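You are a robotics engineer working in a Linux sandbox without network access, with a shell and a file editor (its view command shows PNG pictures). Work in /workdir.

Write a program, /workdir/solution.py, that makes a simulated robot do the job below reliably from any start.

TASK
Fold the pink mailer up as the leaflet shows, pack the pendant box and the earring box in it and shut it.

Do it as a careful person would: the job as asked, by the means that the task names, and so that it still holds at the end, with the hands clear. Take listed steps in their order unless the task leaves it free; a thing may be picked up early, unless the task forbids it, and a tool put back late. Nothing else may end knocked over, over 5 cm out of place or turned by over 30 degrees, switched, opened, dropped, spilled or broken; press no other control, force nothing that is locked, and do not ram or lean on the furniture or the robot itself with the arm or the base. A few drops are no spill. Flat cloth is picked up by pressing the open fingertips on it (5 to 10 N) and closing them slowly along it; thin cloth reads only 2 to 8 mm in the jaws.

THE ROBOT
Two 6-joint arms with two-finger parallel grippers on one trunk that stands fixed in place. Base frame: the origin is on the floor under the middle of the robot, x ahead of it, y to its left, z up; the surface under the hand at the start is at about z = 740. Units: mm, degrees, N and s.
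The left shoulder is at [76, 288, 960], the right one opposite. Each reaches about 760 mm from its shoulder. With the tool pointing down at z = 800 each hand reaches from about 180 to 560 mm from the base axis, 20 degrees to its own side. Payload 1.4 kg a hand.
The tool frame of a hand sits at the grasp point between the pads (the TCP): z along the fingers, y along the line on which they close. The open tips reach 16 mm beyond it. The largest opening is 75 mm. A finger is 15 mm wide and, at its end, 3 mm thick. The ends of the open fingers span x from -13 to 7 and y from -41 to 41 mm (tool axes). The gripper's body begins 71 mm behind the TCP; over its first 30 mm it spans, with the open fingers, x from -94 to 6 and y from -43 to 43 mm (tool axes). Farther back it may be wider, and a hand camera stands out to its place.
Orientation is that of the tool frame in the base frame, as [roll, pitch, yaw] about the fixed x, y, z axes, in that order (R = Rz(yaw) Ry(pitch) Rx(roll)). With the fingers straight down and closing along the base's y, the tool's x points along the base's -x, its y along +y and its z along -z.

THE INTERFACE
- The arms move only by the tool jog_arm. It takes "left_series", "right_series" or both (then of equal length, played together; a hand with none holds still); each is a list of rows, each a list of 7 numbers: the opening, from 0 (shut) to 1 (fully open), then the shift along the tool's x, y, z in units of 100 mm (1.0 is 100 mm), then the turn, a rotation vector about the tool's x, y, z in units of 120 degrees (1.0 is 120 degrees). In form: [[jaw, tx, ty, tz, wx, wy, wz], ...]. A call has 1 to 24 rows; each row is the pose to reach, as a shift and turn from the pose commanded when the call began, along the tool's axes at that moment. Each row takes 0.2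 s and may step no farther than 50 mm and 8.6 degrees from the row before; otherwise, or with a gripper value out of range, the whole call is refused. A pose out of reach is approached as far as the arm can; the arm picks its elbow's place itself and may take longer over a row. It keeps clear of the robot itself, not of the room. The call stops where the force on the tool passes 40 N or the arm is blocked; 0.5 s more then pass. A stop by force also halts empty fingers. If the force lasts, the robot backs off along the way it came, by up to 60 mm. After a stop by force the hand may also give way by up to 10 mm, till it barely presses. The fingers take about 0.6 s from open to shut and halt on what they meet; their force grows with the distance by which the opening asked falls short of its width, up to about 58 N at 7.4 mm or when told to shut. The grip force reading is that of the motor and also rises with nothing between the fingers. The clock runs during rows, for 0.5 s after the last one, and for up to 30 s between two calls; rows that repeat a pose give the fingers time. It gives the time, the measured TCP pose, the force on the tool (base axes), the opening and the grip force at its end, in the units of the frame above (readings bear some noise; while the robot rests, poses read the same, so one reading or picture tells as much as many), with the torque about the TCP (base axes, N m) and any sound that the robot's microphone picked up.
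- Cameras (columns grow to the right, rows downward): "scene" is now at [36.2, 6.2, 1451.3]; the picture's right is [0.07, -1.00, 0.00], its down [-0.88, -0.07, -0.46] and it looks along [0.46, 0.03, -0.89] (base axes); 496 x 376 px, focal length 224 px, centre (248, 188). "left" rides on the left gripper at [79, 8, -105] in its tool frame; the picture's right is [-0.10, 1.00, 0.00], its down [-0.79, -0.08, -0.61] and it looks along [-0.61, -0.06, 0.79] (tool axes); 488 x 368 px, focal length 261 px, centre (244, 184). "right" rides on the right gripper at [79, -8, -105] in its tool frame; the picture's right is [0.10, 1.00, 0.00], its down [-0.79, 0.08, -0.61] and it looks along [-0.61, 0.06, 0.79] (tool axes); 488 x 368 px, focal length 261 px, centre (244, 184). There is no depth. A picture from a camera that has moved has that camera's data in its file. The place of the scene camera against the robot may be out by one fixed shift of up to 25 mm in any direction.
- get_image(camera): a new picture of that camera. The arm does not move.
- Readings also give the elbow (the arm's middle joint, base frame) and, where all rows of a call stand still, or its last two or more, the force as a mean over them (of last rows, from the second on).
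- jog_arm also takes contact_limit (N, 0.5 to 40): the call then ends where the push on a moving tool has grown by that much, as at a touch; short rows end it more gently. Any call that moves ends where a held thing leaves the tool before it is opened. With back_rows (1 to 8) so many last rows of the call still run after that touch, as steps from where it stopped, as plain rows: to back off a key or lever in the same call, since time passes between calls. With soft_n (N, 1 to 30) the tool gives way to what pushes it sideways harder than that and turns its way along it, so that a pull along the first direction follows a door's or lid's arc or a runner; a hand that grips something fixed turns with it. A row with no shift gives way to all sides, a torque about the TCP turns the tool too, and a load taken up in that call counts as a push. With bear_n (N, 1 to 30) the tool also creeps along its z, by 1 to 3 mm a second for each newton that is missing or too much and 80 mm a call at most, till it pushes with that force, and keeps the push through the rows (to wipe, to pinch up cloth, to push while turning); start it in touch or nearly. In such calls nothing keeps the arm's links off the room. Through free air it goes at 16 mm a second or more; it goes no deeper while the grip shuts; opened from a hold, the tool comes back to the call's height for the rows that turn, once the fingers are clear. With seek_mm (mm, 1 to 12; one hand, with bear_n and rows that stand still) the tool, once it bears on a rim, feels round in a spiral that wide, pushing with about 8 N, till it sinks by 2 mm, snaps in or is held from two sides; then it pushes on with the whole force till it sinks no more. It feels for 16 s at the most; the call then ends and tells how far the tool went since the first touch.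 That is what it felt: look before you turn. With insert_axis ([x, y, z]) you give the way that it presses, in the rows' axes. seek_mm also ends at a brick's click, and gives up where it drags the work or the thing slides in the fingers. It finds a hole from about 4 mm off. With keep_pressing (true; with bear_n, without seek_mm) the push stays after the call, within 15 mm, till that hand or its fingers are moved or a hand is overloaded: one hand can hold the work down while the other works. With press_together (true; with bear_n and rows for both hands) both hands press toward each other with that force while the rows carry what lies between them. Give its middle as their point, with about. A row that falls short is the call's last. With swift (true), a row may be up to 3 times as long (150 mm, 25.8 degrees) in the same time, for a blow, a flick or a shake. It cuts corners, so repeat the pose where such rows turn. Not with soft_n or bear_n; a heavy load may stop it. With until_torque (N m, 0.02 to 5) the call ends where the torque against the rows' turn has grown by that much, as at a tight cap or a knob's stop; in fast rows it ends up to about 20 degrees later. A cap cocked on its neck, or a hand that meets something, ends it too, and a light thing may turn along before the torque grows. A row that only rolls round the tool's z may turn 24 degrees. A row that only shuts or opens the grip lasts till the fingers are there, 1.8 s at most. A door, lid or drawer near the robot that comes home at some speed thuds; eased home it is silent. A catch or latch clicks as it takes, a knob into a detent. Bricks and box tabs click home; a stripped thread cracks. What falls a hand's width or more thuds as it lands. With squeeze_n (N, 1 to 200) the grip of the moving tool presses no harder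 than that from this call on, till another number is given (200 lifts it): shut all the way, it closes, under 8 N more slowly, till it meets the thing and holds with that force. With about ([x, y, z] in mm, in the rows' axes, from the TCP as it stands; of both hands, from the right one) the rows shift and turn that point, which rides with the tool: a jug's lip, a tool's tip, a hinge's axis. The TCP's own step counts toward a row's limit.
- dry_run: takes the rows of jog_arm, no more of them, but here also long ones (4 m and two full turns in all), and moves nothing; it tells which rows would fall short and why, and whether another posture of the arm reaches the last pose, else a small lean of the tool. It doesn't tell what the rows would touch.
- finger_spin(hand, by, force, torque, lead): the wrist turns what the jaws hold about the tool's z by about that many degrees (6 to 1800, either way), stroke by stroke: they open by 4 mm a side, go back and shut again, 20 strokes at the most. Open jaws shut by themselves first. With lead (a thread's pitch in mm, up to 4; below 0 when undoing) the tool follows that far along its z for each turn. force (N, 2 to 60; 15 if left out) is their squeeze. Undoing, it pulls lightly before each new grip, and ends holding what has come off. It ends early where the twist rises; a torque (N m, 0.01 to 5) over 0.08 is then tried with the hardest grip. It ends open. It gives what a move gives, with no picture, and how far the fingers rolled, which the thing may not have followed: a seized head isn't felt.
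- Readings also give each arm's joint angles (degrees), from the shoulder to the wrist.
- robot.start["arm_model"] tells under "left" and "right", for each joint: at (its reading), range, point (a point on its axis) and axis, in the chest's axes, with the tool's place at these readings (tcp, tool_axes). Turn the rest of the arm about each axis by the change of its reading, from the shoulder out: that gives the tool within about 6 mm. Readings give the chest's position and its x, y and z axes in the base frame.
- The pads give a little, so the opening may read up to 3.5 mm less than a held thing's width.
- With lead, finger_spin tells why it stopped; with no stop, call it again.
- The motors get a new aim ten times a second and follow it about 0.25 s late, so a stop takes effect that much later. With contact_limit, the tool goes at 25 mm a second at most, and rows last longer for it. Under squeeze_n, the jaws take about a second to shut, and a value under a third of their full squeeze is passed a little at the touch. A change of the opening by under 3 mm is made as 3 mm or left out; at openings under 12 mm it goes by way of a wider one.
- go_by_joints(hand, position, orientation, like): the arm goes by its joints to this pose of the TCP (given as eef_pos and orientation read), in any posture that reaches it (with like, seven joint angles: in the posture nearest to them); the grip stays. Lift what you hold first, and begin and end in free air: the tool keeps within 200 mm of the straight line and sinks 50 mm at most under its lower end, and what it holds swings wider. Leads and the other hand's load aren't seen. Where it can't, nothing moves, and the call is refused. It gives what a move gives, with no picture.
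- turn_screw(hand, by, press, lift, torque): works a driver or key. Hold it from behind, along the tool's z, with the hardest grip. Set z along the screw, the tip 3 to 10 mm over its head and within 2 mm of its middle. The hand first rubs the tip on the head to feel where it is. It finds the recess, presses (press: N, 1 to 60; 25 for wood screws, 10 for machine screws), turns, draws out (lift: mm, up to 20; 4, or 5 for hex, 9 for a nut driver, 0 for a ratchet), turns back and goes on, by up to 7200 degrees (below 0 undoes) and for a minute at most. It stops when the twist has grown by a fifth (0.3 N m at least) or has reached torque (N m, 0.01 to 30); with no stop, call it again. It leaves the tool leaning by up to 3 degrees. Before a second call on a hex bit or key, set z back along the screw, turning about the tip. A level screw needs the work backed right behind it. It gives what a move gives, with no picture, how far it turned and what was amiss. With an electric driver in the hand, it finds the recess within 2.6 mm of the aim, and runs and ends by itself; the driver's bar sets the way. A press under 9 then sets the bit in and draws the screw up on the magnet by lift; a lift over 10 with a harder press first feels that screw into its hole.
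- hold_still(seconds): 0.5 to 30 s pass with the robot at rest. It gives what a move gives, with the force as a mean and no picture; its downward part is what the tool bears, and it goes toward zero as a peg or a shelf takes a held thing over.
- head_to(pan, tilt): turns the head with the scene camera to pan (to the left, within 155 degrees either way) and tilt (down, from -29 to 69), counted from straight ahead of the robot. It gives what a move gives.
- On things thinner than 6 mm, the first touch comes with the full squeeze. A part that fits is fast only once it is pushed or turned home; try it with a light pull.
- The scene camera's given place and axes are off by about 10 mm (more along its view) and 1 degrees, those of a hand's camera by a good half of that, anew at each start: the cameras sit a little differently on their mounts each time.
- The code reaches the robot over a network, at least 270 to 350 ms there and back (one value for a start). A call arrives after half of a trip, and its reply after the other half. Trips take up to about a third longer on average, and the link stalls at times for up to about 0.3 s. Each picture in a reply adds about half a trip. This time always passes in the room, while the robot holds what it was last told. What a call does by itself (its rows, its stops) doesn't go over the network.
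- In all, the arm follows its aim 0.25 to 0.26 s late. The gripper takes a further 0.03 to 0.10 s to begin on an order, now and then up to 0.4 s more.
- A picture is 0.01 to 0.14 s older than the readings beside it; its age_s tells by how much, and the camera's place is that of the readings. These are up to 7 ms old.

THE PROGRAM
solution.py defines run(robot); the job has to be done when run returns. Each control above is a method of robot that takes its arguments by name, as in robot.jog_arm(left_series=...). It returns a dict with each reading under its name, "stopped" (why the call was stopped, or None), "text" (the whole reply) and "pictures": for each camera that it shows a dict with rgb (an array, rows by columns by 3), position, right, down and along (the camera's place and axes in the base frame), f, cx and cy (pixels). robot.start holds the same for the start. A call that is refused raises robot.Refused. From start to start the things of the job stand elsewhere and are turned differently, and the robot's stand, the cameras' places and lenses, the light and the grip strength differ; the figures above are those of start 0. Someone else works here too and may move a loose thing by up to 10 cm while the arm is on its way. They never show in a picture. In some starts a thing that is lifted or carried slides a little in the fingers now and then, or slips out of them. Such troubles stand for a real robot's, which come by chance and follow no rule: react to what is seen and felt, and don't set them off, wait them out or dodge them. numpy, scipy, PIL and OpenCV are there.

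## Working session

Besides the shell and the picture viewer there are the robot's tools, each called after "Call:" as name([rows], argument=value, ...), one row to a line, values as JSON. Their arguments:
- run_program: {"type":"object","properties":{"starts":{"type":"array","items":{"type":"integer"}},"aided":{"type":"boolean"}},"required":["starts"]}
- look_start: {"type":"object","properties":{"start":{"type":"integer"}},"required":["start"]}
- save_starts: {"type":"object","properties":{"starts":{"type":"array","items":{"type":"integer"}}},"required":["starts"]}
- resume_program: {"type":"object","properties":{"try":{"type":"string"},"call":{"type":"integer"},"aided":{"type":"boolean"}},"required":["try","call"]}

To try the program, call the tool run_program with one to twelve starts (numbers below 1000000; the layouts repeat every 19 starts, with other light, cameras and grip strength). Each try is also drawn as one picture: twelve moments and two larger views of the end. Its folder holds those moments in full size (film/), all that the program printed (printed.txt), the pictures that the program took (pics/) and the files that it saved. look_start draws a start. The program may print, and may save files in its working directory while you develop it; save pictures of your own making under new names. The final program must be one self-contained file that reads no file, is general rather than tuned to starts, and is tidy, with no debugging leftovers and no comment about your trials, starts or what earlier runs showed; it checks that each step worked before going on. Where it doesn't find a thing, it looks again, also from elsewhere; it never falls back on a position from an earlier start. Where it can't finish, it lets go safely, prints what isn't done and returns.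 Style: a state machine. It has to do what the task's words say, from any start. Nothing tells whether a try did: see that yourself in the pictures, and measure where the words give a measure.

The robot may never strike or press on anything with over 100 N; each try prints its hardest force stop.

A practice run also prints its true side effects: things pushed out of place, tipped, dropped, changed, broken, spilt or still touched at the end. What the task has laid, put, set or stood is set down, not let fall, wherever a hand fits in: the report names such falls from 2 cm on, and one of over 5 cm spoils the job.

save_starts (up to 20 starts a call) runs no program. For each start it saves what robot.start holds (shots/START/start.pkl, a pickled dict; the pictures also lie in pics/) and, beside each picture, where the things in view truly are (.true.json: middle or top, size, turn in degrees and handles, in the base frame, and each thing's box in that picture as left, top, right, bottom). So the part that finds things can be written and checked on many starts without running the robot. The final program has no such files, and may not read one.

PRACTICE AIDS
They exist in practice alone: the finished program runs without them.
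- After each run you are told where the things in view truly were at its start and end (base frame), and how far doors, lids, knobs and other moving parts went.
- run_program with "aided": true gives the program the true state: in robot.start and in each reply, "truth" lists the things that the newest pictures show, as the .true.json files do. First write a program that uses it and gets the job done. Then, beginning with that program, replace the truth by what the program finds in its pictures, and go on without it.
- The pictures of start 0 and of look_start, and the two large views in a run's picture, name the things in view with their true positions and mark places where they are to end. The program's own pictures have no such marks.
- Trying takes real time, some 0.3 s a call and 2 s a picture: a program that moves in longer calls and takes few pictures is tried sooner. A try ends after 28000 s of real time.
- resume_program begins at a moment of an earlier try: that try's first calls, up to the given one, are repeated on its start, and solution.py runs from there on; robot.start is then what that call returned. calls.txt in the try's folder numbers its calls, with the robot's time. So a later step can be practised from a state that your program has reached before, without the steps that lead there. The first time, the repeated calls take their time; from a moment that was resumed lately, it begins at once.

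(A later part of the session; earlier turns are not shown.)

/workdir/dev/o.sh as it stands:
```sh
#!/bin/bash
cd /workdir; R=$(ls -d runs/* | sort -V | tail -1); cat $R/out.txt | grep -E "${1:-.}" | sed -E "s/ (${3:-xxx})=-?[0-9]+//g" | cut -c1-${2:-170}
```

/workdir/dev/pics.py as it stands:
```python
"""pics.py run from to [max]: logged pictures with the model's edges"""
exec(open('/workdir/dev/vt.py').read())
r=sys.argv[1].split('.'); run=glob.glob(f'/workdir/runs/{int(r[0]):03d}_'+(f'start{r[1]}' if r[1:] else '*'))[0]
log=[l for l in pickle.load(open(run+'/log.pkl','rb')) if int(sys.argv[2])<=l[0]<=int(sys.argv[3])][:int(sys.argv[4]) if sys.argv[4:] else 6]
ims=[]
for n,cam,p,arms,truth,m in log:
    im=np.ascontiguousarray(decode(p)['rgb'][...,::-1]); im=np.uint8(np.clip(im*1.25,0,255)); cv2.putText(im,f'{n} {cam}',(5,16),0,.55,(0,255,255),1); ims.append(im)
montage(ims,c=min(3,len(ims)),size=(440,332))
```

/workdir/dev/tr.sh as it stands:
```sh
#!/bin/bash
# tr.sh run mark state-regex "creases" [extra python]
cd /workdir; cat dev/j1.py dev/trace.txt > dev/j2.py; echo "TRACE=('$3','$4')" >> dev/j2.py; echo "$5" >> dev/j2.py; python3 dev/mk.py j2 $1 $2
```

```bash
cd /workdir && cat src/c_mailer.py src/e_motion.py && cat dev/trace.txt && dev/tr.sh 110.13 36 "tuck the" "L tf bw fw" "CAMS=('scene','right')"
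```

```text
# ---------------------------------------------------------------- the mailer

CARD = 3.0
HALF_LENGTH, HALF_WIDTH, WALL = 54.0, 88.0, 63.2
EAR_HINGE, WING_HINGE, TOP_HINGE, INNER_HINGE, WALL_END = 84.7, 77.2, 151.0, 158.0, 219.2
LID_HINGE, TUCK_HINGE, TUCK_END = 117.2, 222.3, 281.0


@dataclass
class Panel:
    parent: str          # the panel it hangs on
    hinge: np.ndarray    # a point of its crease on the flat blank
    outward: np.ndarray  # the way it lies from that crease on the flat blank
    outline: np.ndarray  # its corners on the flat blank, anticlockwise

    def __post_init__(self):
        self.hinge, self.outward = vec(*self.hinge, CARD / 2), vec(*self.outward, 0)
        self.axis, outline = np.cross(self.outward, EZ), np.array(self.outline, np.float32)
        self.outline = (outline if cv2.contourArea(outline, True) > 0 else outline[::-1]).astype(float)
        corner, size = outline.min(0), np.ptp(outline, axis=0)
        grid = sheet(vec(*corner, 0), size[0] * EX, size[1] * EY, 14)[:, :2]
        inside = [p for p in grid if cv2.pointPolygonTest(outline, tuple(p), True) > 5]
        rim = np.concatenate([line(a, b, 8)[1:] for a, b in zip(outline, np.roll(outline, -1, 0))])
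        self.rim = vec(*rim.T, CARD / 2)
        self.points = np.r_[self.rim, vec(*np.reshape(inside, (-1, 2)).T, CARD / 2)]


def blank():
    """The panels of the flat mailer; each comes after the one it hangs on."""
    def both_halves(half):
        return half + [(x, -y) for x, y in half[::-1]]

    notch = [(-LID_HINGE + 10.7 * sin(a), 10.7 * cos(a)) for a in (0, 30, 60, 85)]
    rounding = [(259 + 22 * sin(a), 50.8 + 22 * cos(a)) for a in (0, 22.5, 45, 67.5, 90)]
    ear = [(57.4, EAR_HINGE), (115.2, EAR_HINGE), (113.6, 110.3), (99.3, 135), (61, 135), (57.4, 131.3)]
    wing = [(216, WING_HINGE), (197.3, 131.3), (164.3, 131.3), (150, 121.5), (139, 112), (130.5, 102), (125, 93),
            (121.5, 85), (120.3, WING_HINGE)]
    tab = [(48.4, WALL_END), (38, WALL_END), (38, 222), (19, 222), (19, WALL_END)]
    inner = [(51.4, INNER_HINGE)] + tab + [(-x, y) for x, y in tab[::-1]] + [(-51.4, INNER_HINGE)]
    panels = {
        "base": Panel("", (0, 0), (1, 0), both_halves([(-HALF_LENGTH, HALF_WIDTH), (HALF_LENGTH, HALF_WIDTH)])),
        "front wall": Panel("base", (-HALF_LENGTH, 0), (-1, 0),
                            both_halves([(-HALF_LENGTH, EAR_HINGE), (-LID_HINGE, EAR_HINGE)] + notch)),
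        "back wall": Panel("base", (HALF_LENGTH, 0), (1, 0),
                           both_halves([(HALF_LENGTH, EAR_HINGE), (LID_HINGE, EAR_HINGE)])),
        "lid": Panel("back wall", (LID_HINGE, 0), (1, 0),
                     both_halves([(LID_HINGE, WING_HINGE), (TUCK_HINGE, WING_HINGE)])),
        "tuck flap": Panel("lid", (TUCK_HINGE, 0), (1, 0), both_halves([(TUCK_HINGE, 72.8)] + rounding)),
    }
    for side, s in SIDE.items():
        def add(name, parent, hinge, outline):
            panels[f"{side} {name}"] = Panel(parent, (0, s * hinge), (0, s), np.array(outline) * [1, s])

        add("front ear", "front wall", EAR_HINGE, np.array(ear) * [-1, 1])
        add("back ear", "back wall", EAR_HINGE, ear)
        add("lid wing", "lid", WING_HINGE, wing)
        add("outer wall", "base", HALF_WIDTH,
            [(55.6, HALF_WIDTH), (55.6, TOP_HINGE), (-55.6, TOP_HINGE), (-55.6, HALF_WIDTH)])
        add("wall top", f"{side} outer wall", TOP_HINGE,
            [(55.6, TOP_HINGE), (55.6, INNER_HINGE), (-55.6, INNER_HINGE), (-55.6, TOP_HINGE)])
        add("inner wall", f"{side} wall top", INNER_HINGE, inner)
    return panels


PANELS = blank()
CREASES = [name for name in PANELS if name != "base"]


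@dataclass(frozen=True)
class Mailer:
    """Where the mailer stands, and how far each of its creases is folded."""
    x: float
    y: float
    yaw: float
    folds: dict = field(default_factory=lambda: dict.fromkeys(CREASES, 0.0))

    @property
    def origin(self):
        return vec(self.x, self.y, TABLE)

    @cached_property
    def axes(self):
        return turn(self.yaw * EZ)

    def world(self, points):
        return self.origin + np.asarray(points, float) @ self.axes.T

    def local(self, points):
        return (points - self.origin) @ self.axes

    def folded(self, folds):
        return replace(self, folds={**self.folds, **folds})

    @cached_property
    def frames(self):
        """For each panel, the turn and shift that take it from the flat blank to the mailer's frame."""
        frames = {"base": (np.eye(3), np.zeros(3))}
        turns = turn([self.folds[name] * PANELS[name].axis for name in CREASES])
        for name, fold in zip(CREASES, turns):
            panel = PANELS[name]
            axes, shift = frames[panel.parent]
            frames[name] = axes @ fold, shift + axes @ (panel.hinge - fold @ panel.hinge)
        return frames

    def poses(self):
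        """The turns and shifts that take all panels from the flat blank into the world."""
        axes, shifts = zip(*self.frames.values())
        return self.axes @ np.array(axes), self.world(shifts)

    def place(self, name, point):
        """Where a point of the flat blank, riding on that panel, is in the mailer's frame."""
        axes, shift = self.frames[name]
        return shift + np.asarray(point, float) @ axes.T

    def hinge(self, name):
        """A point of a crease and its axis, in the world."""
        return self.world(self.place(name, PANELS[name].hinge)), self.axes @ self.frames[name][0] @ PANELS[name].axis

    def outline(self, names=PANELS):
        return balls(self.world(np.concatenate([self.place(name, PANELS[name].points) for name in names])), CARD / 2)


# ---------------------------------------------------------------- moving the arms

ROBOT_BODY = np.r_[balls(sheet(vec(100, -430, 880), 62 * EX, 860 * EY, 25), 14),
                   balls(sheet(vec(150, -430, 780), 70 * EZ, 860 * EY, 25), 23)]
MOST_ROWS = 24
FULL_SQUEEZE = 200
MOST_LEAD = 100.0    # a command farther ahead of the hand counts as blocked
PARK = np.array([-22.0, 8, 100, 66, 90, -8])


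@dataclass
class Aim:
    """A pose for a hand, in the mailer's frame."""
    place: np.ndarray          # where the working point is to be
    axes: np.ndarray
    jaw: float = 0.0           # opening in mm
    force: tuple = (0, 0, 0)   # what the working point is to push with
    point: tuple = (0, 0, 0)   # the working point, from midway between the tips, in the tool's axes
    folds: dict = field(default_factory=dict)  # the creases that stand otherwise by then

    def moved(self, shift, **changes):
        return replace(self, place=np.add(self.place, shift), **changes)

    def pushing(self, force):
        return replace(self, force=force)

    def slack(self):
        return replace(self, force=(0, 0, 0))

    def drawn_back(self, distance, **changes):
        return self.moved(-distance * self.axes[:, 2], **changes)

    def tip(self, mailer):
        return mailer.world(self.place - self.axes @ self.point), mailer.axes @ self.axes


class Motion:
    """Moves the soft arms: each command leads its target by the friction and the load to be expected."""

    def __init__(self, robot):
        self.robot = robot
        self.arms = {hand: Arm(hand, robot.start) for hand in SIDE}
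        self.mailer = None
        self.things = {}  # balls that outline the other things on the table
        self.clicks = 0   # how many clicks the microphone has picked up
        self.chance = np.random.default_rng(0)

    # -- commands

    def jog(self, series, **options):
        """Plays (joint command, opening) rows of equal number for one hand or both."""
        first = {hand: self.arms[hand].command for hand in series}
        rows, last = {hand: [] for hand in series}, dict(first)
        for step in zip(*series.values()):
            ends = [Chain(hand, [last[hand], q]) for hand, (q, _) in zip(series, step)]
            parts = 1 + int(max(max(norm(c.tcp[1] - c.tcp[0]) / 45, norm(rotvec(c.axes[0].T @ c.axes[1])) / 8)
                                for c in ends))
            for hand, (q, jaw) in zip(series, step):
                rows[hand] += [(between, jaw) for between in np.linspace(last[hand], q, parts + 1)[1:]]
                last[hand] = q
        arguments = {}
        for hand in rows:
            arm, (commands, jaws) = self.arms[hand], zip(*rows[hand][:MOST_ROWS])
            start, chain = Chain(hand, arm.command), Chain(hand, commands)
            arguments[hand + "_series"] = np.c_[np.clip(np.array(jaws) / OPEN, 0, 1), (chain.tcp - start.tcp) @ start.axes / 100,
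                                                rotvec(start.axes.T @ chain.axes) / 120].tolist()
            arm.adrift |= arm.asked < arm.opening - 1 < max(jaws)
            arm.command, arm.jaw, arm.asked = commands[-1], jaws[-1], jaws[-1]
        reply, done = self.robot.jog_arm(**arguments, **options), MOST_ROWS
        for arm in self.arms.values():
            arm.read(reply)
        self.clicks += "".join(re.findall(r"heard: .*", reply["text"])).count("click")
        slip = re.search(r"row (\d+).*left the tool", reply["stopped"] or "")
        short = re.search(r"(\w+) hand out of reach.*?row (\d+).*?short by (?!0\.0 mm and \d\.)([\d.]+)", reply["text"])
        if slip:
            done = int(slip[1])
            for hand in rows:
                self.arms[hand].command = self.arms[hand].q
                rows[hand] += rows[hand][-1:]
        elif short:
            for hand in rows:
                commands = [first[hand]] + [q for q, _ in rows[hand][:int(short[2])]]
                self.arms[hand].fall_short(*commands[-2:], float(short[3]) * (hand == short[1]))
            raise (Crowded if "other arm" in reply["text"] else Trouble)(f"the {short[1]} hand fell short of its aim")
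        elif reply["stopped"]:
            for hand in rows:
                self.arms[hand].halt()
            raise Trouble(f"an arm stopped: {reply['stopped']}")
        if len(rows[hand]) > done:
            self.jog({hand: rest[done:] for hand, rest in rows.items()}, **options)

    def lead(self, hand, targets, jaws, pushes):
        arm, rows = self.arms[hand], []
        if (joint_margin(np.array(targets)) < np.minimum(1, joint_margin(arm.target) - .5)).any():
            raise Trouble(f"the {hand} hand cannot reach its aim")
        for q, jaw, push in zip(targets, jaws, pushes):
            arm.drift = np.clip(arm.drift + (q - arm.target) / .1, -1, 1)
            arm.target, arm.push = q, push
            rows.append((q + PLAY * arm.drift + arm.trim + push * (1 / STIFFNESS + FLEX), jaw))
        return rows

    def torques(self, hand, q, aim):
        """Torques for the aim's push, or for as much of it as keeps the command near and off the robot's body."""
        chain = Chain(hand, q)
        push = chain.torques(chain.tcp + chain.axes @ (TIP + aim.point), self.mailer.axes @ aim.force)
        pushes = np.linspace(0, 1, 21)[:, None] * push
        commands = q + pushes * (1 / STIFFNESS + FLEX)
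        room = self.arms[hand].clearance(commands, aim.jaw, ROBOT_BODY).min(0)
        able = (room >= min(room[0], 0)) & (norm(Chain(hand, commands).tcp - chain.tcp) < MOST_LEAD)
        return pushes[able][-1]

    def move(self, step=12, least=1, **aims):
        """Takes one hand or both through their aims in straight lines, `step` mm a row."""
        series = {hand: [] for hand in aims}
        for ends in zip(*aims.values()):
            legs = [(self.arms[hand].tip(self.arms[hand].target), aim.tip(self.mailer))
                    for hand, aim in zip(aims, ends)]
            count = max(least, *(int(max(norm(b[0] - a[0]), 3 * norm(rotvec(a[1].T @ b[1]))) / step) + 1
                                 for a, b in legs))
            share = np.linspace(0, 1, count + 1)[1:, None]
            for hand, aim, (a, b) in zip(aims, ends, legs):
                arm = self.arms[hand]
                targets = arm.posture(a[0] + share * (b[0] - a[0]), a[1] @ turn(share * rotvec(a[1].T @ b[1])))
                push = self.torques(hand, targets[-1], aim)
                series[hand] += self.lead(hand, targets, arm.jaw + share[:, 0] * (aim.jaw - arm.jaw),
                                          arm.push + share * (push - arm.push))
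                arm.jaw = aim.jaw
        self.jog(series)

    def grip(self, hand, jaw, squeeze=FULL_SQUEEZE):
        self.arms[hand].squeeze = squeeze
        self.jog({hand: [(self.arms[hand].command, jaw)]}, squeeze_n=squeeze)
        return self.arms[hand].opening

    def settle(self, hand, within=1.2):
        """In free air, trims away what friction has left between the target and the readings."""
        arm = self.arms[hand]
        for _ in range(4):
            if norm(arm.tip()[0] - arm.tip(arm.target)[0]) < within:
                return
            miss, changed = arm.target - arm.q, arm.resume()
            off = np.abs(miss) > .08
            arm.drift = np.where(off, np.clip(arm.drift + 1.2 * np.sign(miss), -1, 1), arm.drift)
            arm.trim = np.clip(arm.trim + .7 * miss * off * (not changed), -1.2, 1.2)
            self.jog({hand: self.lead(hand, [arm.target], [arm.jaw], [arm.push])})

    def where(self, hand, point=(0, 0, 0)):
        """Where a working point of the hand has got to, in the mailer's frame."""
        tip, axes = self.arms[hand].tip(self.arms[hand].strained())
        return self.mailer.local(tip + axes @ point)

    def now(self, hand):
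        """The aim at which the hand stays as it is, without pushing."""
        tip, axes = self.arms[hand].tip(self.arms[hand].target)
        return Aim(self.mailer.local(tip), self.mailer.axes.T @ axes, self.arms[hand].jaw)

    def drive(self, hand, aims, most=4.0, within=3.0):
        """Goes through aims against a load, pushing up to `most` N harder wherever the hand lags. Gives the last lag."""
        arm, extra, lag = self.arms[hand], 0.0, 0.0
        for aim in aims:
            way = np.array(aim.force) / max(norm(aim.force), 1e-6)
            for _ in range(3):
                self.move(step=7, least=2, **{hand: [replace(aim, force=aim.force + extra * way)]})
                lag, spent = (aim.place - self.where(hand, aim.point)) @ way, extra >= most
                chain = Chain(hand, arm.q)
                levers = chain.torques(chain.tcp + chain.axes @ TIP, self.mailer.axes @ way)
                give = levers ** 2 @ np.radians(1000 / STIFFNESS + 1000 * FLEX)
                extra = np.clip(extra + .8 * lag / (give + .5), -norm(aim.force) / 2, most)
                if lag < within or spent:
                    break
        return lag

    def insist(self, most, within, step, **aims):
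        """Goes to one aim a hand, and aims up to `most` mm beyond while the hands lag."""
        shift = np.zeros(3)
        for _ in range(3):
            self.move(step=step, least=3, **{hand: [aim.moved(shift)] for hand, aim in aims.items()})
            lag = np.mean([aim.place - self.where(hand, aim.point) for hand, aim in aims.items()], 0)
            if norm(lag) < within:
                break
            shift = (shift + .8 * lag) * min(1, most / norm(shift + .8 * lag))

    # -- free moves

    def posture(self, hand, aim):
        return self.arms[hand].posture(*aim.tip(self.mailer))

    def obstacles(self, hand):
        other = self.arms[OTHER[hand]]
        around = [ROBOT_BODY, other.outline(other.q, other.jaw) + [0, 0, 0, 15], *self.things.values()]
        return np.concatenate(around + ([self.mailer.outline()] if self.mailer else []))

    def room(self, hand, postures, jaw, obstacles):
        arm = self.arms[hand]
        room = [*arm.clearance(postures, jaw, obstacles), *arm.headroom(postures, jaw)]
        if arm.load:
            room.append((norm(obstacles[:, :3] - arm.tip(postures)[0][:, None]) - obstacles[:, 3]).min(1) - arm.load)
        return np.min(room, axis=0)

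    def apart(self, hand, postures, jaw):
        """For each posture, how far the arm keeps from the other one."""
        other = self.arms[OTHER[hand]]
        return self.arms[hand].clearance(postures, jaw, other.outline(other.q, other.jaw)).min(0)

    def route(self, hand, goal, jaw, berth):
        """Postures between which the arm can go straight by its joints, with a berth for the other arm; or None."""
        arm, obstacles, ends = self.arms[hand], self.obstacles(hand), np.array([self.arms[hand].target, goal])
        margin = min(14, joint_margin(ends).min() - .1)

        def rooms(postures):
            return np.array([self.room(hand, postures, jaw, obstacles), self.apart(hand, postures, jaw) - berth])

        at_ends, tips = rooms(ends), arm.tip(ends)[0]

        def spare(postures):
            needed = np.minimum(18, (at_ends[..., None] - 2 + .15 * norm(arm.tip(postures)[0] - tips[:, None])).min(1))
            return np.minimum((rooms(postures) - needed).min(0), joint_margin(postures) - margin)

        def free(a, b):
            postures = np.linspace(a, b, int(np.abs(b - a).max() / 2) + 4)
            return all((spare(postures[k::4]) >= 0).all() for k in (2, 0, 1, 3))

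        def ways_out(q):
            tip, axes = arm.tip(q)
            shifts = [-b * axes[:, 2] + u * EZ for b, u in ((70, 0), (0, 60), (50, 70), (0, 140), (130, 40))]
            return [[q]] + [[q, p] for p in arm.posture(tip + np.array(shifts), axes) if free(q, p)]

        def grown(tree):
            way = tree[self.chance.integers(len(tree))]
            tip, axes = arm.tip(way[-1])
            postures = arm.posture(tip + self.chance.normal(size=(12, 3)) * 45 + 20 * EZ,
                                   turn(self.chance.normal(size=(12, 3)) * 10) @ axes)
            best = postures[spare(postures).argmax()]
            return [way + [best]] if free(way[-1], best) else []

        outs, ins, tried = ways_out(ends[0]), ways_out(goal), set()
        for _ in range(150):
            for (i, out), (k, into) in itertools.product(enumerate(outs), enumerate(ins)):
                if (i, k) not in tried and (max(i, k) < 6 or i == len(outs) - 1 and k < 4 or k == len(ins) - 1 and i < 4):
                    tried.add((i, k))
                    if free(out[-1], into[-1]):
                        return out[1:] + into[::-1]
            homeward = [next((way for way in tree[:-4:-1] + tree[:6] if free(way[-1], PARK)), None) for tree in (outs, ins)]
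            if all(homeward):
                return homeward[0][1:] + [PARK] + homeward[1][::-1]
            outs, ins = (tree + ([] if way else grown(tree)) for tree, way in zip((outs, ins), homeward))
        return None

    def swing(self, hand, goal, jaw):
        """Takes an arm through free air to a posture."""
        arm = self.arms[hand]
        if joint_margin(goal) < 1:
            raise Trouble(f"the {hand} hand cannot reach its aim")
        widest, targets, last = max(jaw, arm.jaw), [], arm.target
        route = self.route(hand, goal, widest, 45) or self.route(hand, goal, widest, 15)
        if not route:
            raise Crowded(f"the {hand} hand finds no free way")
        for q in route:
            share = np.linspace(0, 1, int(np.abs(q - last).max() / 5) + 3)[1:, None]
            targets += list(last + (q - last) * (share + share ** 2 * (3 - 2 * share)) / 2)
            last = q
        arm.trim = np.zeros(6)
        rows = self.lead(hand, targets, np.linspace(arm.jaw, jaw, len(targets)), np.zeros((len(targets), 6)))
        self.jog({hand: rows}, squeeze_n=arm.squeeze if arm.load else FULL_SQUEEZE)
        arm.resume()

    def travel(self, hand, aim):
        self.swing(hand, self.posture(hand, aim), aim.jaw)

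    def park(self, hand):
        if norm(PARK - self.arms[hand].target) > 8:
            self.swing(hand, PARK, self.arms[hand].jaw)


class E(D):
    """traces the truth after each aim of a state"""
    def move(s, step=12, least=1, **aims):
        if not getattr(s, 'trace', None) or len(aims) > 1: return super().move(step, least, **aims)
        (hand, seq), = aims.items()
        for aim in seq: super().move(step, least, **{hand: [aim]}); s.note_truth(hand)
    def grip(s, hand, *a):
        o = super().grip(hand, *a)
        if getattr(s, 'trace', None): s.note_truth(hand)
        return o
    def note_truth(s, hand):
        for cam in CAMS or ('scene', hand): s.robot.get_image(camera=cam)
        t = true_mailer(s.robot.truth.values(), s.mailer)[0]; a = s.arms[hand]
        print('    ~', s.robot.n, hand[0], 'tip', s.where(hand).round(), 'aim', s.now(hand).place.round(), 'jaw %.0f' % a.opening, 'm', (np.array([t.x - s.mailer.x, t.y - s.mailer.y, t.yaw - s.mailer.yaw]) + s.gauge).round(), *[f'{short(k)}={t.folds[k]:.0f}' for k in s.trace])
    def perform(s, state):
        if getattr(s, 'traced', 0): raise SystemError('stop')
        s.traced = bool(re.search(TRACE[0], state.name)); s.trace = s.traced and [k for k in CREASES if short(k) in TRACE[1].split()]
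        super().perform(state)
def run(robot): launch(robot, E, body)
CAMS = ()
resume 110_start13 call 550
```

```bash
cd /workdir && cat dev/j1.py && cat src/g_strokes.py src/h_holds.py
```

```text
class D(Job):
    """logs"""
    def true(s):
        m, T = true_mailer(s.robot.truth.values(), s.mailer); last = max(t['n'] for t in s.robot.truth.values())
        p = true_mailer([t for t in s.robot.truth.values() if t['n'] >= min(last, getattr(s, 'since', 0))], m)[0]; return p
    def accept(s, hand, costs, aims):
        z = aims[len(aims) // 2].axes[:, 2]
        print(f'   plan {hand[0]} cost', np.minimum(costs, 999).round().astype(int), f'lean {np.degrees(np.arccos(-z[2])):.0f} to {atan2(-z[1], -z[0]):.0f} cam {atan2(aims[len(aims) // 2].axes[1, 0], aims[len(aims) // 2].axes[0, 0]):.0f}')
        super().accept(hand, costs, aims)
    def view(s, camera, doubt=None):
        v = super().view(camera, doubt); s.since = s.since if getattr(s, 'seen', 0) else s.robot.n; s.seen = getattr(s, 'seen', []) + [v]; return v
    def report(s, tag):
        fits = ' '.join('%.3f/%d' % (a, b / 1000) for a, b in (v.misfit(s.mailer) for v in s.seen)); s.seen = []
        if not s.robot.truth: return print('  ', tag, fits, brief(s.mailer))
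        t = s.true(); fresh = {k.replace('pink mailer ', '') for k, v in s.robot.truth.items() if v['n'] >= s.since}
        g = getattr(s, 'gauge', np.zeros(3)); d = np.array([s.mailer.x - t.x, s.mailer.y - t.y, s.mailer.yaw - t.yaw]) - g
        if tag == 'glance' and norm(d * [1, 1, 2]) < 3.5 and max(map(float, re.findall(r'(\S+)/', fits))) < .02: return
        print('  ', tag, fits, 'at', np.array([s.mailer.x, s.mailer.y, s.mailer.yaw]).round(), 'off', d, *([f'{short(k)}={s.mailer.folds[k]:.0f}' + (f'({t.folds[k]:.0f})' if abs(s.mailer.folds[k] - t.folds[k]) > 2.5 and k in fresh else '') for k in CREASES if (abs(t.folds[k]) > 2 or abs(s.mailer.folds[k]) > 2) and k not in s.fixed] if tag == 'look' else []))
    def look(s, hand, unsure):
        s.seen = []
        try: super().look(hand, unsure)
        finally: s.report('look')
    def glance(s, hand):
        s.seen = []
        try: super().glance(hand)
        finally: s.report('glance')
    def relocate(s):
        s.seen = []; super().relocate(); s.report('relocate')
    def fit_errors(s, *a):
        s.worst = super().fit_errors(*a); return s.worst
    def prepare(s):
        super().prepare(); s.seen = []
        if s.robot.truth: t = s.true(); s.gauge = np.array([s.mailer.x - t.x, s.mailer.y - t.y, s.mailer.yaw - t.yaw])
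        print('   cal', brief(s.mailer), 'gauge', getattr(s, 'gauge', 0), 'worst %.1f' % s.worst, 'edge', s.front_edge, {k: np.array([b.x, b.y, b.yaw]).round() for k, b in s.blocks.items()}, 'leaflet', s.things.get('leaflet', np.zeros((1, 4)))[:, 0].min().round())
    def bear_down(s, hand, aim, kind, *a):
        if kind == 'pin': print('   pin at', aim.place[:2])
        super().bear_down(hand, aim, kind, *a)
    def move(s, step=12, least=1, **aims):
        super().move(step, least, **aims)
        if traceback.extract_stack()[-2].name == 'seat_tabs':
            (h, seq), = aims.items(); print('   press', s.where(h, seq[-1].point).round(1), seq[-1].place, s.arms[h].opening, s.arms[h].trim)
    def push(s, *a):
        lag = super().push(*a); print('   lag %.1f' % lag); return lag
    def grip(s, hand, jaw, squeeze=FULL_SQUEEZE):
        o = super().grip(hand, jaw, squeeze)
        if jaw == 0 and o > 1: print(f'   grip {hand[0]} {o}')
        return o
    def note(s, b):
        super().note(b); t = s.robot.truth.get(b.name)
        if t and s.calibrated: print('   box', b.name, np.array([b.x, b.y, b.yaw, b.floor]), 'true', np.array(t['centre']) + np.r_[s.gauge[:2], 0], t['yaw'], t.get('tilt'), 'local', s.mailer.local(b.centre))
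    def perform(s, state):
        if not state.name.startswith('see'):
            s.k = getattr(s, 'k', 0) + 1; s.attempts[state.name] -= 1; s.k -= 1; save_mark(s, str(s.k + 1)); s.k += 1; s.attempts[state.name] += 1
            print(f'{s.k} {state.name} [call {s.robot.n} t {s.robot.last.get("time", 0):.0f} cpu {time.process_time():.0f}]')
            if STOP and re.search(STOP, state.name) or s.attempts[state.name] > REPEATS: raise SystemError('stop')
        for h, hold in s.holds.items():
            if hold.kind != 'pin' and hold.place is not None and norm(s.where(h) - hold.place) > 5: print('   hold off', h, hold.kind, s.where(h) - hold.place)
        if getattr(s, 'troubles', 0) > TROUBLES: raise SystemError('stop')
        super().perform(state)
    def recover(s, state, trouble):
        s.troubles = getattr(s, 'troubles', 0) + 1; print('  !!', [f.name for f in traceback.extract_tb(trouble.__traceback__)][3:]); super().recover(state, trouble)
_resume = Arm.resume
def resume(a):
    lag = a.command - a.q - PLAY * a.drift - a.trim; c = _resume(a)
    if c: print('   resync', a.hand[0], lag)
    return c
Arm.resume = resume
def body(s):
    s.troubles = 0; s.run()
def run(robot): launch(robot, D, body)
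STOP, TROUBLES, REPEATS = '', 5, 4
# ---------------------------------------------------------------- planning strokes

FINGER = 3.0    # thickness of a fingertip
ELASTIC = 13.0  # a crease springs back fully from this angle
MOST_COST = 150


def lacking(have, need):
    """Cost of having less room than is wanted."""
    return 10 * (np.maximum(need - have, 0) / need) ** 2 + 20 * np.maximum(-have, 0) / need


def standing(mailer, but=()):
    """The card that stands clear of the table."""
    card = mailer.outline([name for name in PANELS if name not in but] + ["base"])
    return card[card[:, 2] > TABLE + 2 * CARD]


@dataclass
class Mark:
    """One moment of a stroke: how the mailer stands, where the fingertip is and how it pushes."""
    mailer: Mailer
    place: np.ndarray
    way: np.ndarray
    force: float = 0.0
    gap: float = 0.0  # how far the fingers keep from the card

    def ahead(self, gap=10):
        return replace(self, place=self.place - gap * self.way, force=0, gap=gap)


class Strokes(Watch):
    """Chooses how to hold a hand so that only its fingertips touch the card, and pushes panels over."""

    def postures(self, hand, places, axes, points):
        tips = places - np.einsum("...ij,...j->...i", axes, np.asarray(points, float))
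        return self.arms[hand].posture(self.mailer.world(tips), self.mailer.axes @ axes)

    def cost(self, hand, postures, jaw, force, mailer, touched, others=None):
        """How cramped each posture is, among the card, the other things, and the balls `others` or the other arm."""
        arm, other, chain = self.arms[hand], self.arms[OTHER[hand]], Chain(hand, postures)
        others = other.outline(other.q, other.jaw) if others is None else others
        push = chain.torques(chain.tcp + chain.axes @ TIP, force @ self.mailer.axes.T)
        commands, untouched = postures + (1 / STIFFNESS + FLEX) * push, standing(mailer, touched)
        around = np.concatenate([ROBOT_BODY, *self.things.values()])
        terms = [3 * lacking(np.minimum(joint_margin(postures), joint_margin(commands) + 5), 16),
                 lacking(arm.headroom(postures, jaw)[1], 20),
                 lacking(np.min(arm.clearance(postures, jaw, around), 0), 30),
                 lacking(np.min(arm.clearance(postures, jaw, others), 0) - 25, 40),
                 lacking(arm.clearance(postures, jaw, mailer.outline())[1], 26)]
        if len(untouched):
            terms.append(lacking(arm.clearance(postures, jaw, untouched)[0], 14))
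        if np.any(force):
            terms.append(3 * lacking(arm.clearance(commands, jaw, ROBOT_BODY).min(0) + 10, 20))
            terms.append(5 * (norm(Chain(hand, commands).tcp - chain.tcp) / MOST_LEAD) ** 4)
        return sum(terms)

    def best(self, hand, options, touched=(), others=None, bias=0):
        """Of several lists of aims, the one that leaves the most room."""
        costs = np.zeros((len(options), len(options[0])))
        for k, aims in enumerate(zip(*options)):
            places, axes, points, jaws, forces = (np.array([getattr(aim, key) for aim in aims], float)
                                                  for key in ("place", "axes", "point", "jaw", "force"))
            postures = self.postures(hand, places, axes, points)
            able = (joint_margin(postures) > 3) & np.isfinite(costs).all(1)
            costs[~able, k] = np.inf
            if able.any():
                costs[able, k] = self.cost(hand, postures[able], jaws.max(), forces[able],
                                           self.mailer.folded(aims[0].folds), touched, others)
        chosen = np.argmin(costs.sum(1) + bias)
        self.accept(hand, costs[chosen], options[chosen])
        return options[chosen]

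    def accept(self, hand, costs, aims):
        if max(costs) > MOST_COST:
            raise Trouble(f"the {hand} hand has no room for its stroke")

    def plan(self, hand, marks, touched):
        """Aims with which the shut fingers push the touched panels through the marks, the hand never ahead of them."""
        arm, steps = self.arms[hand], []
        for mark in marks:
            points = corner(POSES, mark.way)
            able = joint_margin(self.postures(hand, mark.place, POSES, points)) > 4
            if not able.any():
                raise Trouble(f"the {hand} hand cannot reach the {touched[0]}")
            axes, points, back, pushed = POSES[able], points[able], np.full(able.sum(), 40.0), mark.mailer.outline(touched)
            for _ in range(7):
                postures = self.postures(hand, mark.place - back[:, None] * mark.way, axes, points)
                back = np.clip(back - arm.clearance(postures, 0, pushed)[0] + .7 * mark.gap, 0, 40)
            postures = self.postures(hand, mark.place - back[:, None] * mark.way, axes, points)
            cost = self.cost(hand, postures, 0, mark.force * mark.way, mark.mailer, touched)
            cost += (back / 8) ** 2 + lacking(arm.headroom(postures, 0)[0], 4) + 1e3 * (joint_margin(postures) < 3)
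            card, way = mark.mailer.outline(riders(touched[0]))[::2], np.r_[self.mailer.axes @ mark.way, 0]
            cost += 2 * lacking(arm.clearance(postures, 0, np.r_[card + 30 * way, card + 60 * way])[1], 12)
            kept = np.argsort(cost)[:500]
            steps.append([values[kept] for values in (cost, postures, axes, points, back)])
        total, links = steps[0][0], []
        for before, after in zip(steps, steps[1:]):
            change = after[1][:, None] - before[1]
            ways = total + dot(change, change) / 300
            links.append(ways.argmin(1))
            total = ways.min(1) + after[0]
        chosen = [total.argmin()]
        for link in links[::-1]:
            chosen.insert(0, link[chosen[0]])
        aims = [Aim(mark.place - back[k] * mark.way, axes[k], 0, mark.force * mark.way, points[k])
                for mark, (_, _, axes, points, back), k in zip(marks, steps, chosen)]
        self.accept(hand, [step[0][k] for step, k in zip(steps, chosen)], aims)
        return aims

    def swept(self, hand, aims):
        return np.concatenate([self.arms[hand].outline(self.posture(hand, aim), aim.jaw) for aim in aims])

    def mark_on(self, name, angle, point, moment=0, panel=None, way=1, folds=None):
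        """The mark for folding a crease further (`way` 1) or back (-1) to an angle, by a point of the flat blank."""
        mailer = self.mailer.folded({**(folds or {}), name: angle})
        axes, shift = mailer.frames[panel or name]
        radius = (vec(*point, 0) - PANELS[name].hinge) @ PANELS[name].outward
        bent = np.clip(way * (angle - self.mailer.folds[name]) / ELASTIC, 0, 1)
        return Mark(mailer, shift + axes @ vec(*point, CARD * (way < 0)), way * axes[:, 2], bent * moment / radius)

    def riding(self, aim, name, before, after):
        """Where an aim that rides on a panel comes to when the folds change."""
        (a, p), (b, q) = (self.mailer.folded(folds).frames[name] for folds in (before, after))
        return replace(aim, place=b @ a.T @ (aim.place - p) + q, axes=b @ a.T @ aim.axes, folds=after)

    def carried(self, aim, goal):
        """Where an aim that rides with the mailer comes to when the mailer goes to `goal`."""
        spin = self.mailer.axes.T @ goal.axes
        return replace(aim, place=self.mailer.local(goal.world(aim.place)), axes=spin @ aim.axes, force=spin @ aim.force)

    def approach(self, hand, *aims, within=2.0):
        """Travels to the first aim, checks from there where the mailer is, and comes to rest at the last."""
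        self.travel(hand, aims[0])
        self.glance(hand)
        self.move(**{hand: aims[-1:]})
        self.settle(hand, within)

    def push(self, hand, marks, touched, rest):
        """Pushes a panel through the marks, and lets it spring back. At the mark `rest` it has left the fingers.

        Gives how far the fingers stayed short of the last mark.
        """
        aims = self.plan(hand, marks, touched)
        self.approach(hand, aims[0], within=2.5)
        self.move(step=7, **{hand: aims[1:]})
        lag = (aims[-1].place - self.where(hand, aims[-1].point)) @ marks[-1].way
        back = aims[-2:rest:-1] + [aims[rest].moved(-8 * marks[rest].way)]
        self.move(step=14, **{hand: [aim.slack() for aim in back]})
        return lag


# ---------------------------------------------------------------- holding and moving the mailer

def side_wall(side):
    return [f"{side} {name}" for name in ("outer wall", "wall top", "inner wall")]


def ears(side):
    return [f"{side} back ear", f"{side} front ear"]


WALL_MIDDLE = 84.5       # Y of the middle of a rolled side wall
WALL_TOP = 66.0
DOUBLE_WALL = (6, 13.5)  # what the jaws read on a side wall that is latched


@dataclass
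class Hold:
    hand: str
    kind: str            # "pin", "clasp", "wall" or "rim"
    force: np.ndarray
    way_out: np.ndarray
    place: np.ndarray = None  # where the fingers have come to rest on the mailer


class Holds(Strokes):
    """Ways in which one hand keeps the mailer still for the other, and in which the mailer is moved."""

    def __init__(self, robot):
        super().__init__(robot)
        self.holds = {}

    def holding(self, hand):
        return self.holds[hand].kind if hand in self.holds else None

    def bear_down(self, hand, aim, kind, force, way_out):
        self.holds[hand] = Hold(hand, kind, force, way_out)
        self.move(least=3, **{hand: [aim.pushing(-3 * EZ), aim.pushing(force)]})
        self.holds[hand].place = self.where(hand)

    def slipped(self, hand):
        hold = self.holds.get(hand)
        return bool(hold) and hold.kind != "pin" and (hold.place is None or norm(self.where(hand) - hold.place) > 10)

    def release(self, hand):
        """Lets go of the mailer, if this hand holds it."""
        hold = self.holds.pop(hand, None)
        if hold:
            aim = self.now(hand)
            self.move(least=3, **{hand: [aim.pushing(hold.force / 6), aim]})
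            if hold.kind != "pin":
                self.grip(hand, 25)
            self.move(**{hand: [aim.moved(hold.way_out, jaw=self.arms[hand].jaw)]})

    def clear(self, *hands):
        for hand in hands:
            self.release(hand)
            self.park(hand)

    def pin(self, hand, places, stroke, wall, most):
        """Presses the flat card on the table with shut fingers, clear of the other hand's stroke and the wall's swing.

        Of the places, those near the wall hold best, and those near the table's edge do not hold at all.
        """
        self.park(OTHER[hand])
        poses = POSES[::2][POSES[::2, 2, 2] < -cos(47)]
        levers = [.25 * abs(x - PANELS[wall].hinge[0]) + 5 * lacking(self.mailer.x + x - self.front_edge, 60) for x, _ in places]
        options = [[Aim(vec(*place, CARD), axes, 0, -20 * EZ, corner(axes, -EZ))] for place in places for axes in poses]
        card = [standing(self.mailer.folded({wall: angle}))[::2] for angle in np.arange(most, self.mailer.folds[wall], -9)]
        others = np.r_[self.swept(OTHER[hand], stroke), np.concatenate(card) - [0, 0, 0, 20]]
        aim = self.best(hand, options, others=others, bias=np.add.outer(levers, 16 * (1 + poses[:, 2, 2])).ravel())[0].slack()
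        self.approach(hand, aim.moved(25 * EZ), aim.moved(3 * EZ))
        self.bear_down(hand, aim, "pin", -20 * EZ, 25 * EZ)

    def clasp(self, hand):
        """Draws the half-raised front wall upright between the jaws, and presses its foot on the table."""
        s, options = SIDE[hand], []
        for y, lean in itertools.product((25, 35, 45), (25, 30, 35, 40)):
            axes = turn(-3 * EY) @ tool(90 * s, lean, 90 * s)
            options.append([Aim(vec(x, s * y, CARD), axes, jaw,
                                point=corner(axes, -EZ) * EX + np.sign(axes[0, 1]) * jaw / 2 * EY)
                            for x, jaw in ((-48, 66), (-51, 3))])
        middle = balls(self.mailer.world(sheet(vec(-100, 0, 60), 200 * EX, 200 * EZ, 20)), -10)
        wide, shut = self.best(hand, options, ["front wall"], middle)
        self.approach(hand, wide.moved(70 * EZ), wide.moved(5 * EZ))
        self.move(least=3, **{hand: [wide.pushing(-4 * EZ)]})
        self.move(step=2.5, **{hand: [shut.pushing(-4 * EZ)]})
        self.grip(hand, 0, 40)
        self.bear_down(hand, replace(shut, jaw=0), "clasp", -16 * EZ, 70 * EZ)

    def take_wall(self, hand):
        """Grips the latched side wall on the hand's own side, and presses it on the table."""
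        options = [[Aim(vec(x, SIDE[hand] * WALL_MIDDLE, 40), tool(camera, lean, 180), 30, -12 * EZ)]
                   for x in (-20, -10, 0) for lean in (10, 20, 30, 40) for camera in (180, 0)]
        aim = self.best(hand, options, side_wall(hand) + ears(hand))[0].slack()
        self.approach(hand, aim.drawn_back(45))
        self.move(**{hand: [aim]})
        self.settle(hand, 1.5)
        if not DOUBLE_WALL[0] < self.grip(hand, 0) < DOUBLE_WALL[1]:
            raise Trouble(f"the {hand} hand has missed its wall")
        self.bear_down(hand, replace(aim, jaw=0), "wall", -12 * EZ, 70 * EZ)

    def take_rim(self, hand):
        """Sets the slightly open jaws on the outer edge of a side wall, out of the lid's way."""
        s, jaw, force, options = SIDE[hand], 10, vec(0, -3 * SIDE[hand], -16), []
        for lean, x in itertools.product((52, 58), (-15, 0)):
            axes = tool(180, lean, 90 * s)
            options.append([Aim(vec(x, s * (89.5 - jaw * cos(lean)), WALL_TOP), axes, jaw, force,
                                vec(2, np.sign(axes[2, 1]) * jaw / 2, 0))])
        aim = self.best(hand, options, PANELS)[0].slack()
        self.approach(hand, aim.moved((0, 22 * s, 10)), aim.moved((0, 10 * s, 4)), within=1.2)
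        self.move(step=4, least=3, **{hand: [aim.moved((0, -3 * s, 4))]})
        self.bear_down(hand, aim.moved(-3 * s * EY), "rim", force, vec(0, 30 * s, 30))

    # -- moving the mailer

    def gap(self, mailer, names=("leaflet", *SIZES)):
        """How far the mailer keeps from these things."""
        card = cKDTree(mailer.outline()[:, :3])
        return min([(card.query(thing[:, :3])[0] - thing[:, 3]).min() for name, thing in self.things.items() if name in names] + [100])

    def course(self, goal):
        """Poses by which the mailer gets to `goal`, turning early or late so as to keep off the other things."""
        start, end = np.array([[m.x, m.y, wrap(m.yaw)] for m in (self.mailer, goal)])
        share = np.linspace(0, 1, 9)[1:, None]
        courses = [[Mailer(*pose, self.mailer.folds) for pose in start + (end - start) * share ** np.array(haste)]
                   for haste in ((1, 1, 1), (1, 1, 2), (1, 1, .6), (2, .7, 2), (.7, 2, 2))]
        return max(courses, key=lambda course: min(15, *map(self.gap, course)))

    def carry(self, goal, clamp=5, press=3):
        """Clamps the mailer between both hands, by a flat edge or a wall on either side, and slides it on the table."""
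        course = self.course(goal)
        edges = {"back ear": (78, 135), "inner wall": (0, WALL_END), "front ear": (-78, 135)}
        flat = [(x, y) for name, (x, y) in edges.items()
                if all(self.mailer.place(f"{side} {name}", (x, s * y, 0))[2] < 2 for side, s in SIDE.items())]
        aims = self.clamping(flat, 11, course) if flat else self.clamping([(-10, WALL_MIDDLE + 5)], 35, course)

        def both(make):
            return {hand: make(aims[hand], s) for hand, s in SIDE.items()}

        def along(aim, s):
            path = [self.carried(aim.pushing((0, -s * clamp, -press)), pose) for pose in course]
            way = path[-1].place - aim.place
            return [a.pushing(a.force + .9 * press * way / max(norm(way), 20)) for a in path]

        for hand, s in SIDE.items():
            self.travel(hand, aims[hand].moved((0, 12 * s, 30)))
        self.glance("right")
        self.move(step=6, **both(lambda a, s: [a.moved(12 * s * EY, force=-press * EZ)]))
        self.move(step=3, least=4, **both(lambda a, s: [a.pushing((0, -s * force, -press)) for force in (3, clamp + 1)]))
        paths = both(along)
        self.move(step=8, **{hand: path[:-1] for hand, path in paths.items()})
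        self.insist(25, 5, 8, **{hand: path[-1] for hand, path in paths.items()})
        self.mailer = course[-1]
        self.move(step=8, least=3, **both(lambda a, s: [a.moved(12 * s * EY, force=-EZ), a.moved((0, 24 * s, 8)),
                                                        a.moved((0, 28 * s, 50))]))

    def clamping(self, spots, lean, course):
        """For each hand, the aim at the pair of edges by which both can best follow the course."""
        choices = []
        for spot, hand in itertools.product(spots, SIDE):
            s, tilts = SIDE[hand], np.arange(0, 45, 5)
            aims = [Aim(vec(spot[0], s * (spot[1] + 1.5), 0), turn(-tilt * EY) @ tool(180, lean, 90 * s),
                        point=(7.5 * min(1, tilt / 10), 0, 0)) for tilt in tilts]
            costs = .06 * tilts
            for ridden in zip(*([aim.moved(14 * s * EY), self.carried(aim, course[3]), self.carried(aim, course[-1])]
                                for aim in aims)):
                postures = np.array([self.posture(hand, aim) for aim in ridden])
                costs = costs + self.cost(hand, postures, 0, 0 * EZ, Mailer(0, 0, 0), PANELS, ROBOT_BODY)
                costs[joint_margin(postures) < 3] = np.inf
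            choices.append((costs.min(), aims[costs.argmin()]))
        left, right = min(zip(choices[::2], choices[1::2]), key=lambda pair: pair[0][0] + pair[1][0])
        self.accept("left", [left[0]], [left[1]])
        self.accept("right", [right[0]], [right[1]])
        return {"left": left[1], "right": right[1]}

    def drag(self, hand, goal):
        """Lifts the mailer a little with the hand that grips it, and sets it down at `goal`."""
        aim, course = self.now(hand), self.course(goal)
        self.move(least=3, **{hand: [aim, aim.moved(10 * EZ)]})
        self.move(**{hand: [self.carried(aim.moved(10 * EZ), pose) for pose in course[1::2]]})
        self.mailer = course[-1]
        self.move(least=3, **{hand: [aim, aim.pushing(self.holds[hand].force)]})
```

Call:
resume_program(try="110_start13", call=550, aided=true)

```text
start 13: the program ran to its end; ended at 1414 s after 39 calls; force stops 0; side effects: mailer flap is still touched; mailer right roll is still touched; picture: runs/111_start13/film.png
truly, at the start (base frame, mm): pink mailer middle [338.0, 166.0, 741.0], turned -113.0 degrees; pendant box middle [403.0, -161.0, 757.0], turned 126.0 degrees; pink mailer inside top [342.0, 164.0, 743.0], turned -113.0 degrees; earring box middle [487.0, -99.0, 757.0], turned 126.0 degrees; pink mailer front wall middle [260.0, 200.0, 741.0], turned to 0.0 degrees (shut 90.0, open 0.0); pink mailer left outer wall middle [386.0, 276.0, 741.0], turned to -0.0 degrees (shut 90.0, open 0.0); pink mailer left front ear middle [304.0, 299.0, 741.0], turned to -0.0 degrees (shut 90.0, open 0.0); pink mailer back wall middle [417.0, 132.0, 741.0], turned to -0.0 degrees (shut 90.0, open 0.0); pink mailer left wall top middle [400.0,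 308.0, 741.0], turned to 0.0 degrees (shut 90.0, open 0.0); pink mailer left back ear middle [459.0, 232.0, 741.0], turned to 0.0 degrees (shut 90.0, open 0.0); pink mailer right front ear middle [218.0, 100.0, 741.0], turned to -0.0 degrees (shut 90.0, open 0.0); pink mailer right outer wall middle [291.0, 56.0, 741.0], turned to -0.0 degrees (shut 90.0, open 0.0); pink mailer left inner wall middle [414.0, 339.0, 741.0], turned to 0.0 degrees (shut 90.0, open 0.0); pink mailer right back ear middle [372.0, 33.0, 741.0], turned to 0.0 degrees (shut 90.0, open 0.0); pink mailer right wall top middle [277.0, 24.0, 741.0], turned to 0.0 degrees (shut 90.0, open 0.0); pink mailer lid middle [494.0, 98.0, 741.0], turned to -0.0 degrees (shut 90.0, open 0.0)
truly, at the end (base frame, mm): pink mailer middle [418.0, 121.0, 741.0], turned -89.0 degrees; pendant box middle [424.0, 152.0, 752.0], turned 92.0 degrees; pink mailer right wall top middle [420.0, 37.0, 805.0], turned to 80.5 degrees (shut 90.0, open 0.0); pink mailer right lid wing middle [417.0, 47.0, 816.0], turned to 96.4 degrees (shut 90.0, open 0.0); pink mailer tuck flap middle [364.0, 120.0, 848.0], turned to 73.4 degrees (shut 90.0, open 0.0); pink mailer right outer wall middle [420.0, 33.0, 773.0], turned to 90.4 degrees (shut 90.0, open 0.0); pink mailer lid middle [429.0, 122.0, 835.0], turned to 54.1 degrees (shut 90.0, open 0.0); pink mailer left lid wing middle [414.0, 196.0, 816.0], turned to 96.0 degrees (shut 90.0, open 0.0); pink mailer front wall middle [364.0, 120.0, 773.0], turned to 90.9 degrees (shut 90.0, open 0.0); pink mailer left inner wall middle [416.0, 203.0, 774.0], turned to 96.3 degrees (shut 90.0, open 0.0); pink mailer left outer wall middle [416.0, 210.0, 773.0], turned to 89.6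 degrees (shut 90.0, open 0.0); order board middle [443.0, -131.0, 744.0], turned 126.0 degrees; mailer leaflet middle [792.0, 195.0, 873.0], turned -81.0 degrees
truly, parts that move: pink mailer front wall turns from 90 (shut) to 0 (open) degrees: 0 at the start, 0 to 91.2 on the way, 90.9 at the end; pink mailer left outer wall turns from 90 (shut) to 0 (open) degrees: -0 at the start, -0 to 90.4 on the way, 89.6 at the end; pink mailer left front ear turns from 90 (shut) to 0 (open) degrees: -0 at the start, -0 to 167.7 on the way, 89.5 at the end; pink mailer back wall turns from 90 (shut) to 0 (open) degrees: -0 at the start, -0.1 to 150.5 on the way, 90.8 at the end; pink mailer left wall top turns from 90 (shut) to 0 (open) degrees: 0 at the start, -0.1 to 98.9 on the way, 82.9 at the end; pink mailer left back ear turns from 90 (shut) to 0 (open) degrees: 0 at the start, -31.3 to 165 on the way, 89.5 at the end; pink mailer right front ear turns from 90 (shut) to 0 (open) degrees: -0 at the start, -0 to 162.9 on the way, 90 at the end; pink mailer right outer wall turns from 90 (shut) to 0 (open) degrees: -0 at the start, -0.7 to 90.4 on the way, 90.4 at the end
```

```bash
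cd /workdir && dev/o.sh . 200; python3 dev/pics.py 111 0 99 12
```

```text
36 tuck the flap in [call 550 t 1364 cpu 1]
plan l cost [0 0 0 0 0 0 0 1] lean 36 to 91 cam 89
~ 556 l tip [ 2. -7. 157.] aim [ 3. -6. 158.] jaw 67 m [2. 1. -0.] fw=90 bw=91 L=43 tf=52
~ 559 l tip [-14. -7. 137.] aim [-15. -6. 138.] jaw 67 m [2. 1. -0.] fw=90 bw=91 L=43 tf=52
~ 562 l tip [-30. -6. 111.] aim [-28. -6. 110.] jaw 67 m [2. 1. -0.] fw=90 bw=91 L=56 tf=58
~ 565 l tip [-30. -6. 111.] aim [-28. -6. 110.] jaw 67 m [2. 1. -0.] fw=90 bw=91 L=56 tf=58
~ 568 l tip [-25. -5. 113.] aim [-23. -6. 116.] jaw 52 m [2. 1. -0.] fw=90 bw=91 L=57 tf=68
~ 571 l tip [-22. -6. 116.] aim [-22. -8. 118.] jaw 52 m [2. 1. -0.] fw=90 bw=91 L=56 tf=68
~ 574 l tip [-22. -5. 120.] aim [-14. -6. 124.] jaw 41 m [3. 2. -1.] fw=90 bw=91 L=56 tf=75
~ 577 l tip [-29. -4. 112.] aim [-13. -6. 120.] jaw 30 m [3. 2. -1.] fw=90 bw=91 L=62 tf=83
~ 580 l tip [-38. -4. 92.] aim [-25. -6. 102.] jaw 30 m [4. 2. -1.] fw=90 bw=91 L=76 tf=83
~ 583 l tip [-45. -5. 75.] aim [-31. -6. 85.] jaw 31 m [3. 2. -1.] fw=91 bw=91 L=79 tf=82
~ 586 l tip [-44. -4. 70.] aim [-31. -6. 85.] jaw 51 m [3. 2. -1.] fw=91 bw=91 L=77 tf=80
~ 589 l tip [-55. 18. 113.] aim [-55. 20. 112.] jaw 51 m [3. 2. -1.] fw=91 bw=91 L=54 tf=73
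STOPPED
END cpu 1 wall 37 calls 589Traceback (most recent call last):
  File "/workdir/dev/pics.py", line 8, in <module>
    montage(ims,c=min(3,len(ims)),size=(440,332))
    ~~~~~~~^^^^^^^^^^^^^^^^^^^^^^^^^^^^^^^^^^^^^^
  File "<string>", line 22, in montage
ZeroDivisionError: integer modulo by zero
```

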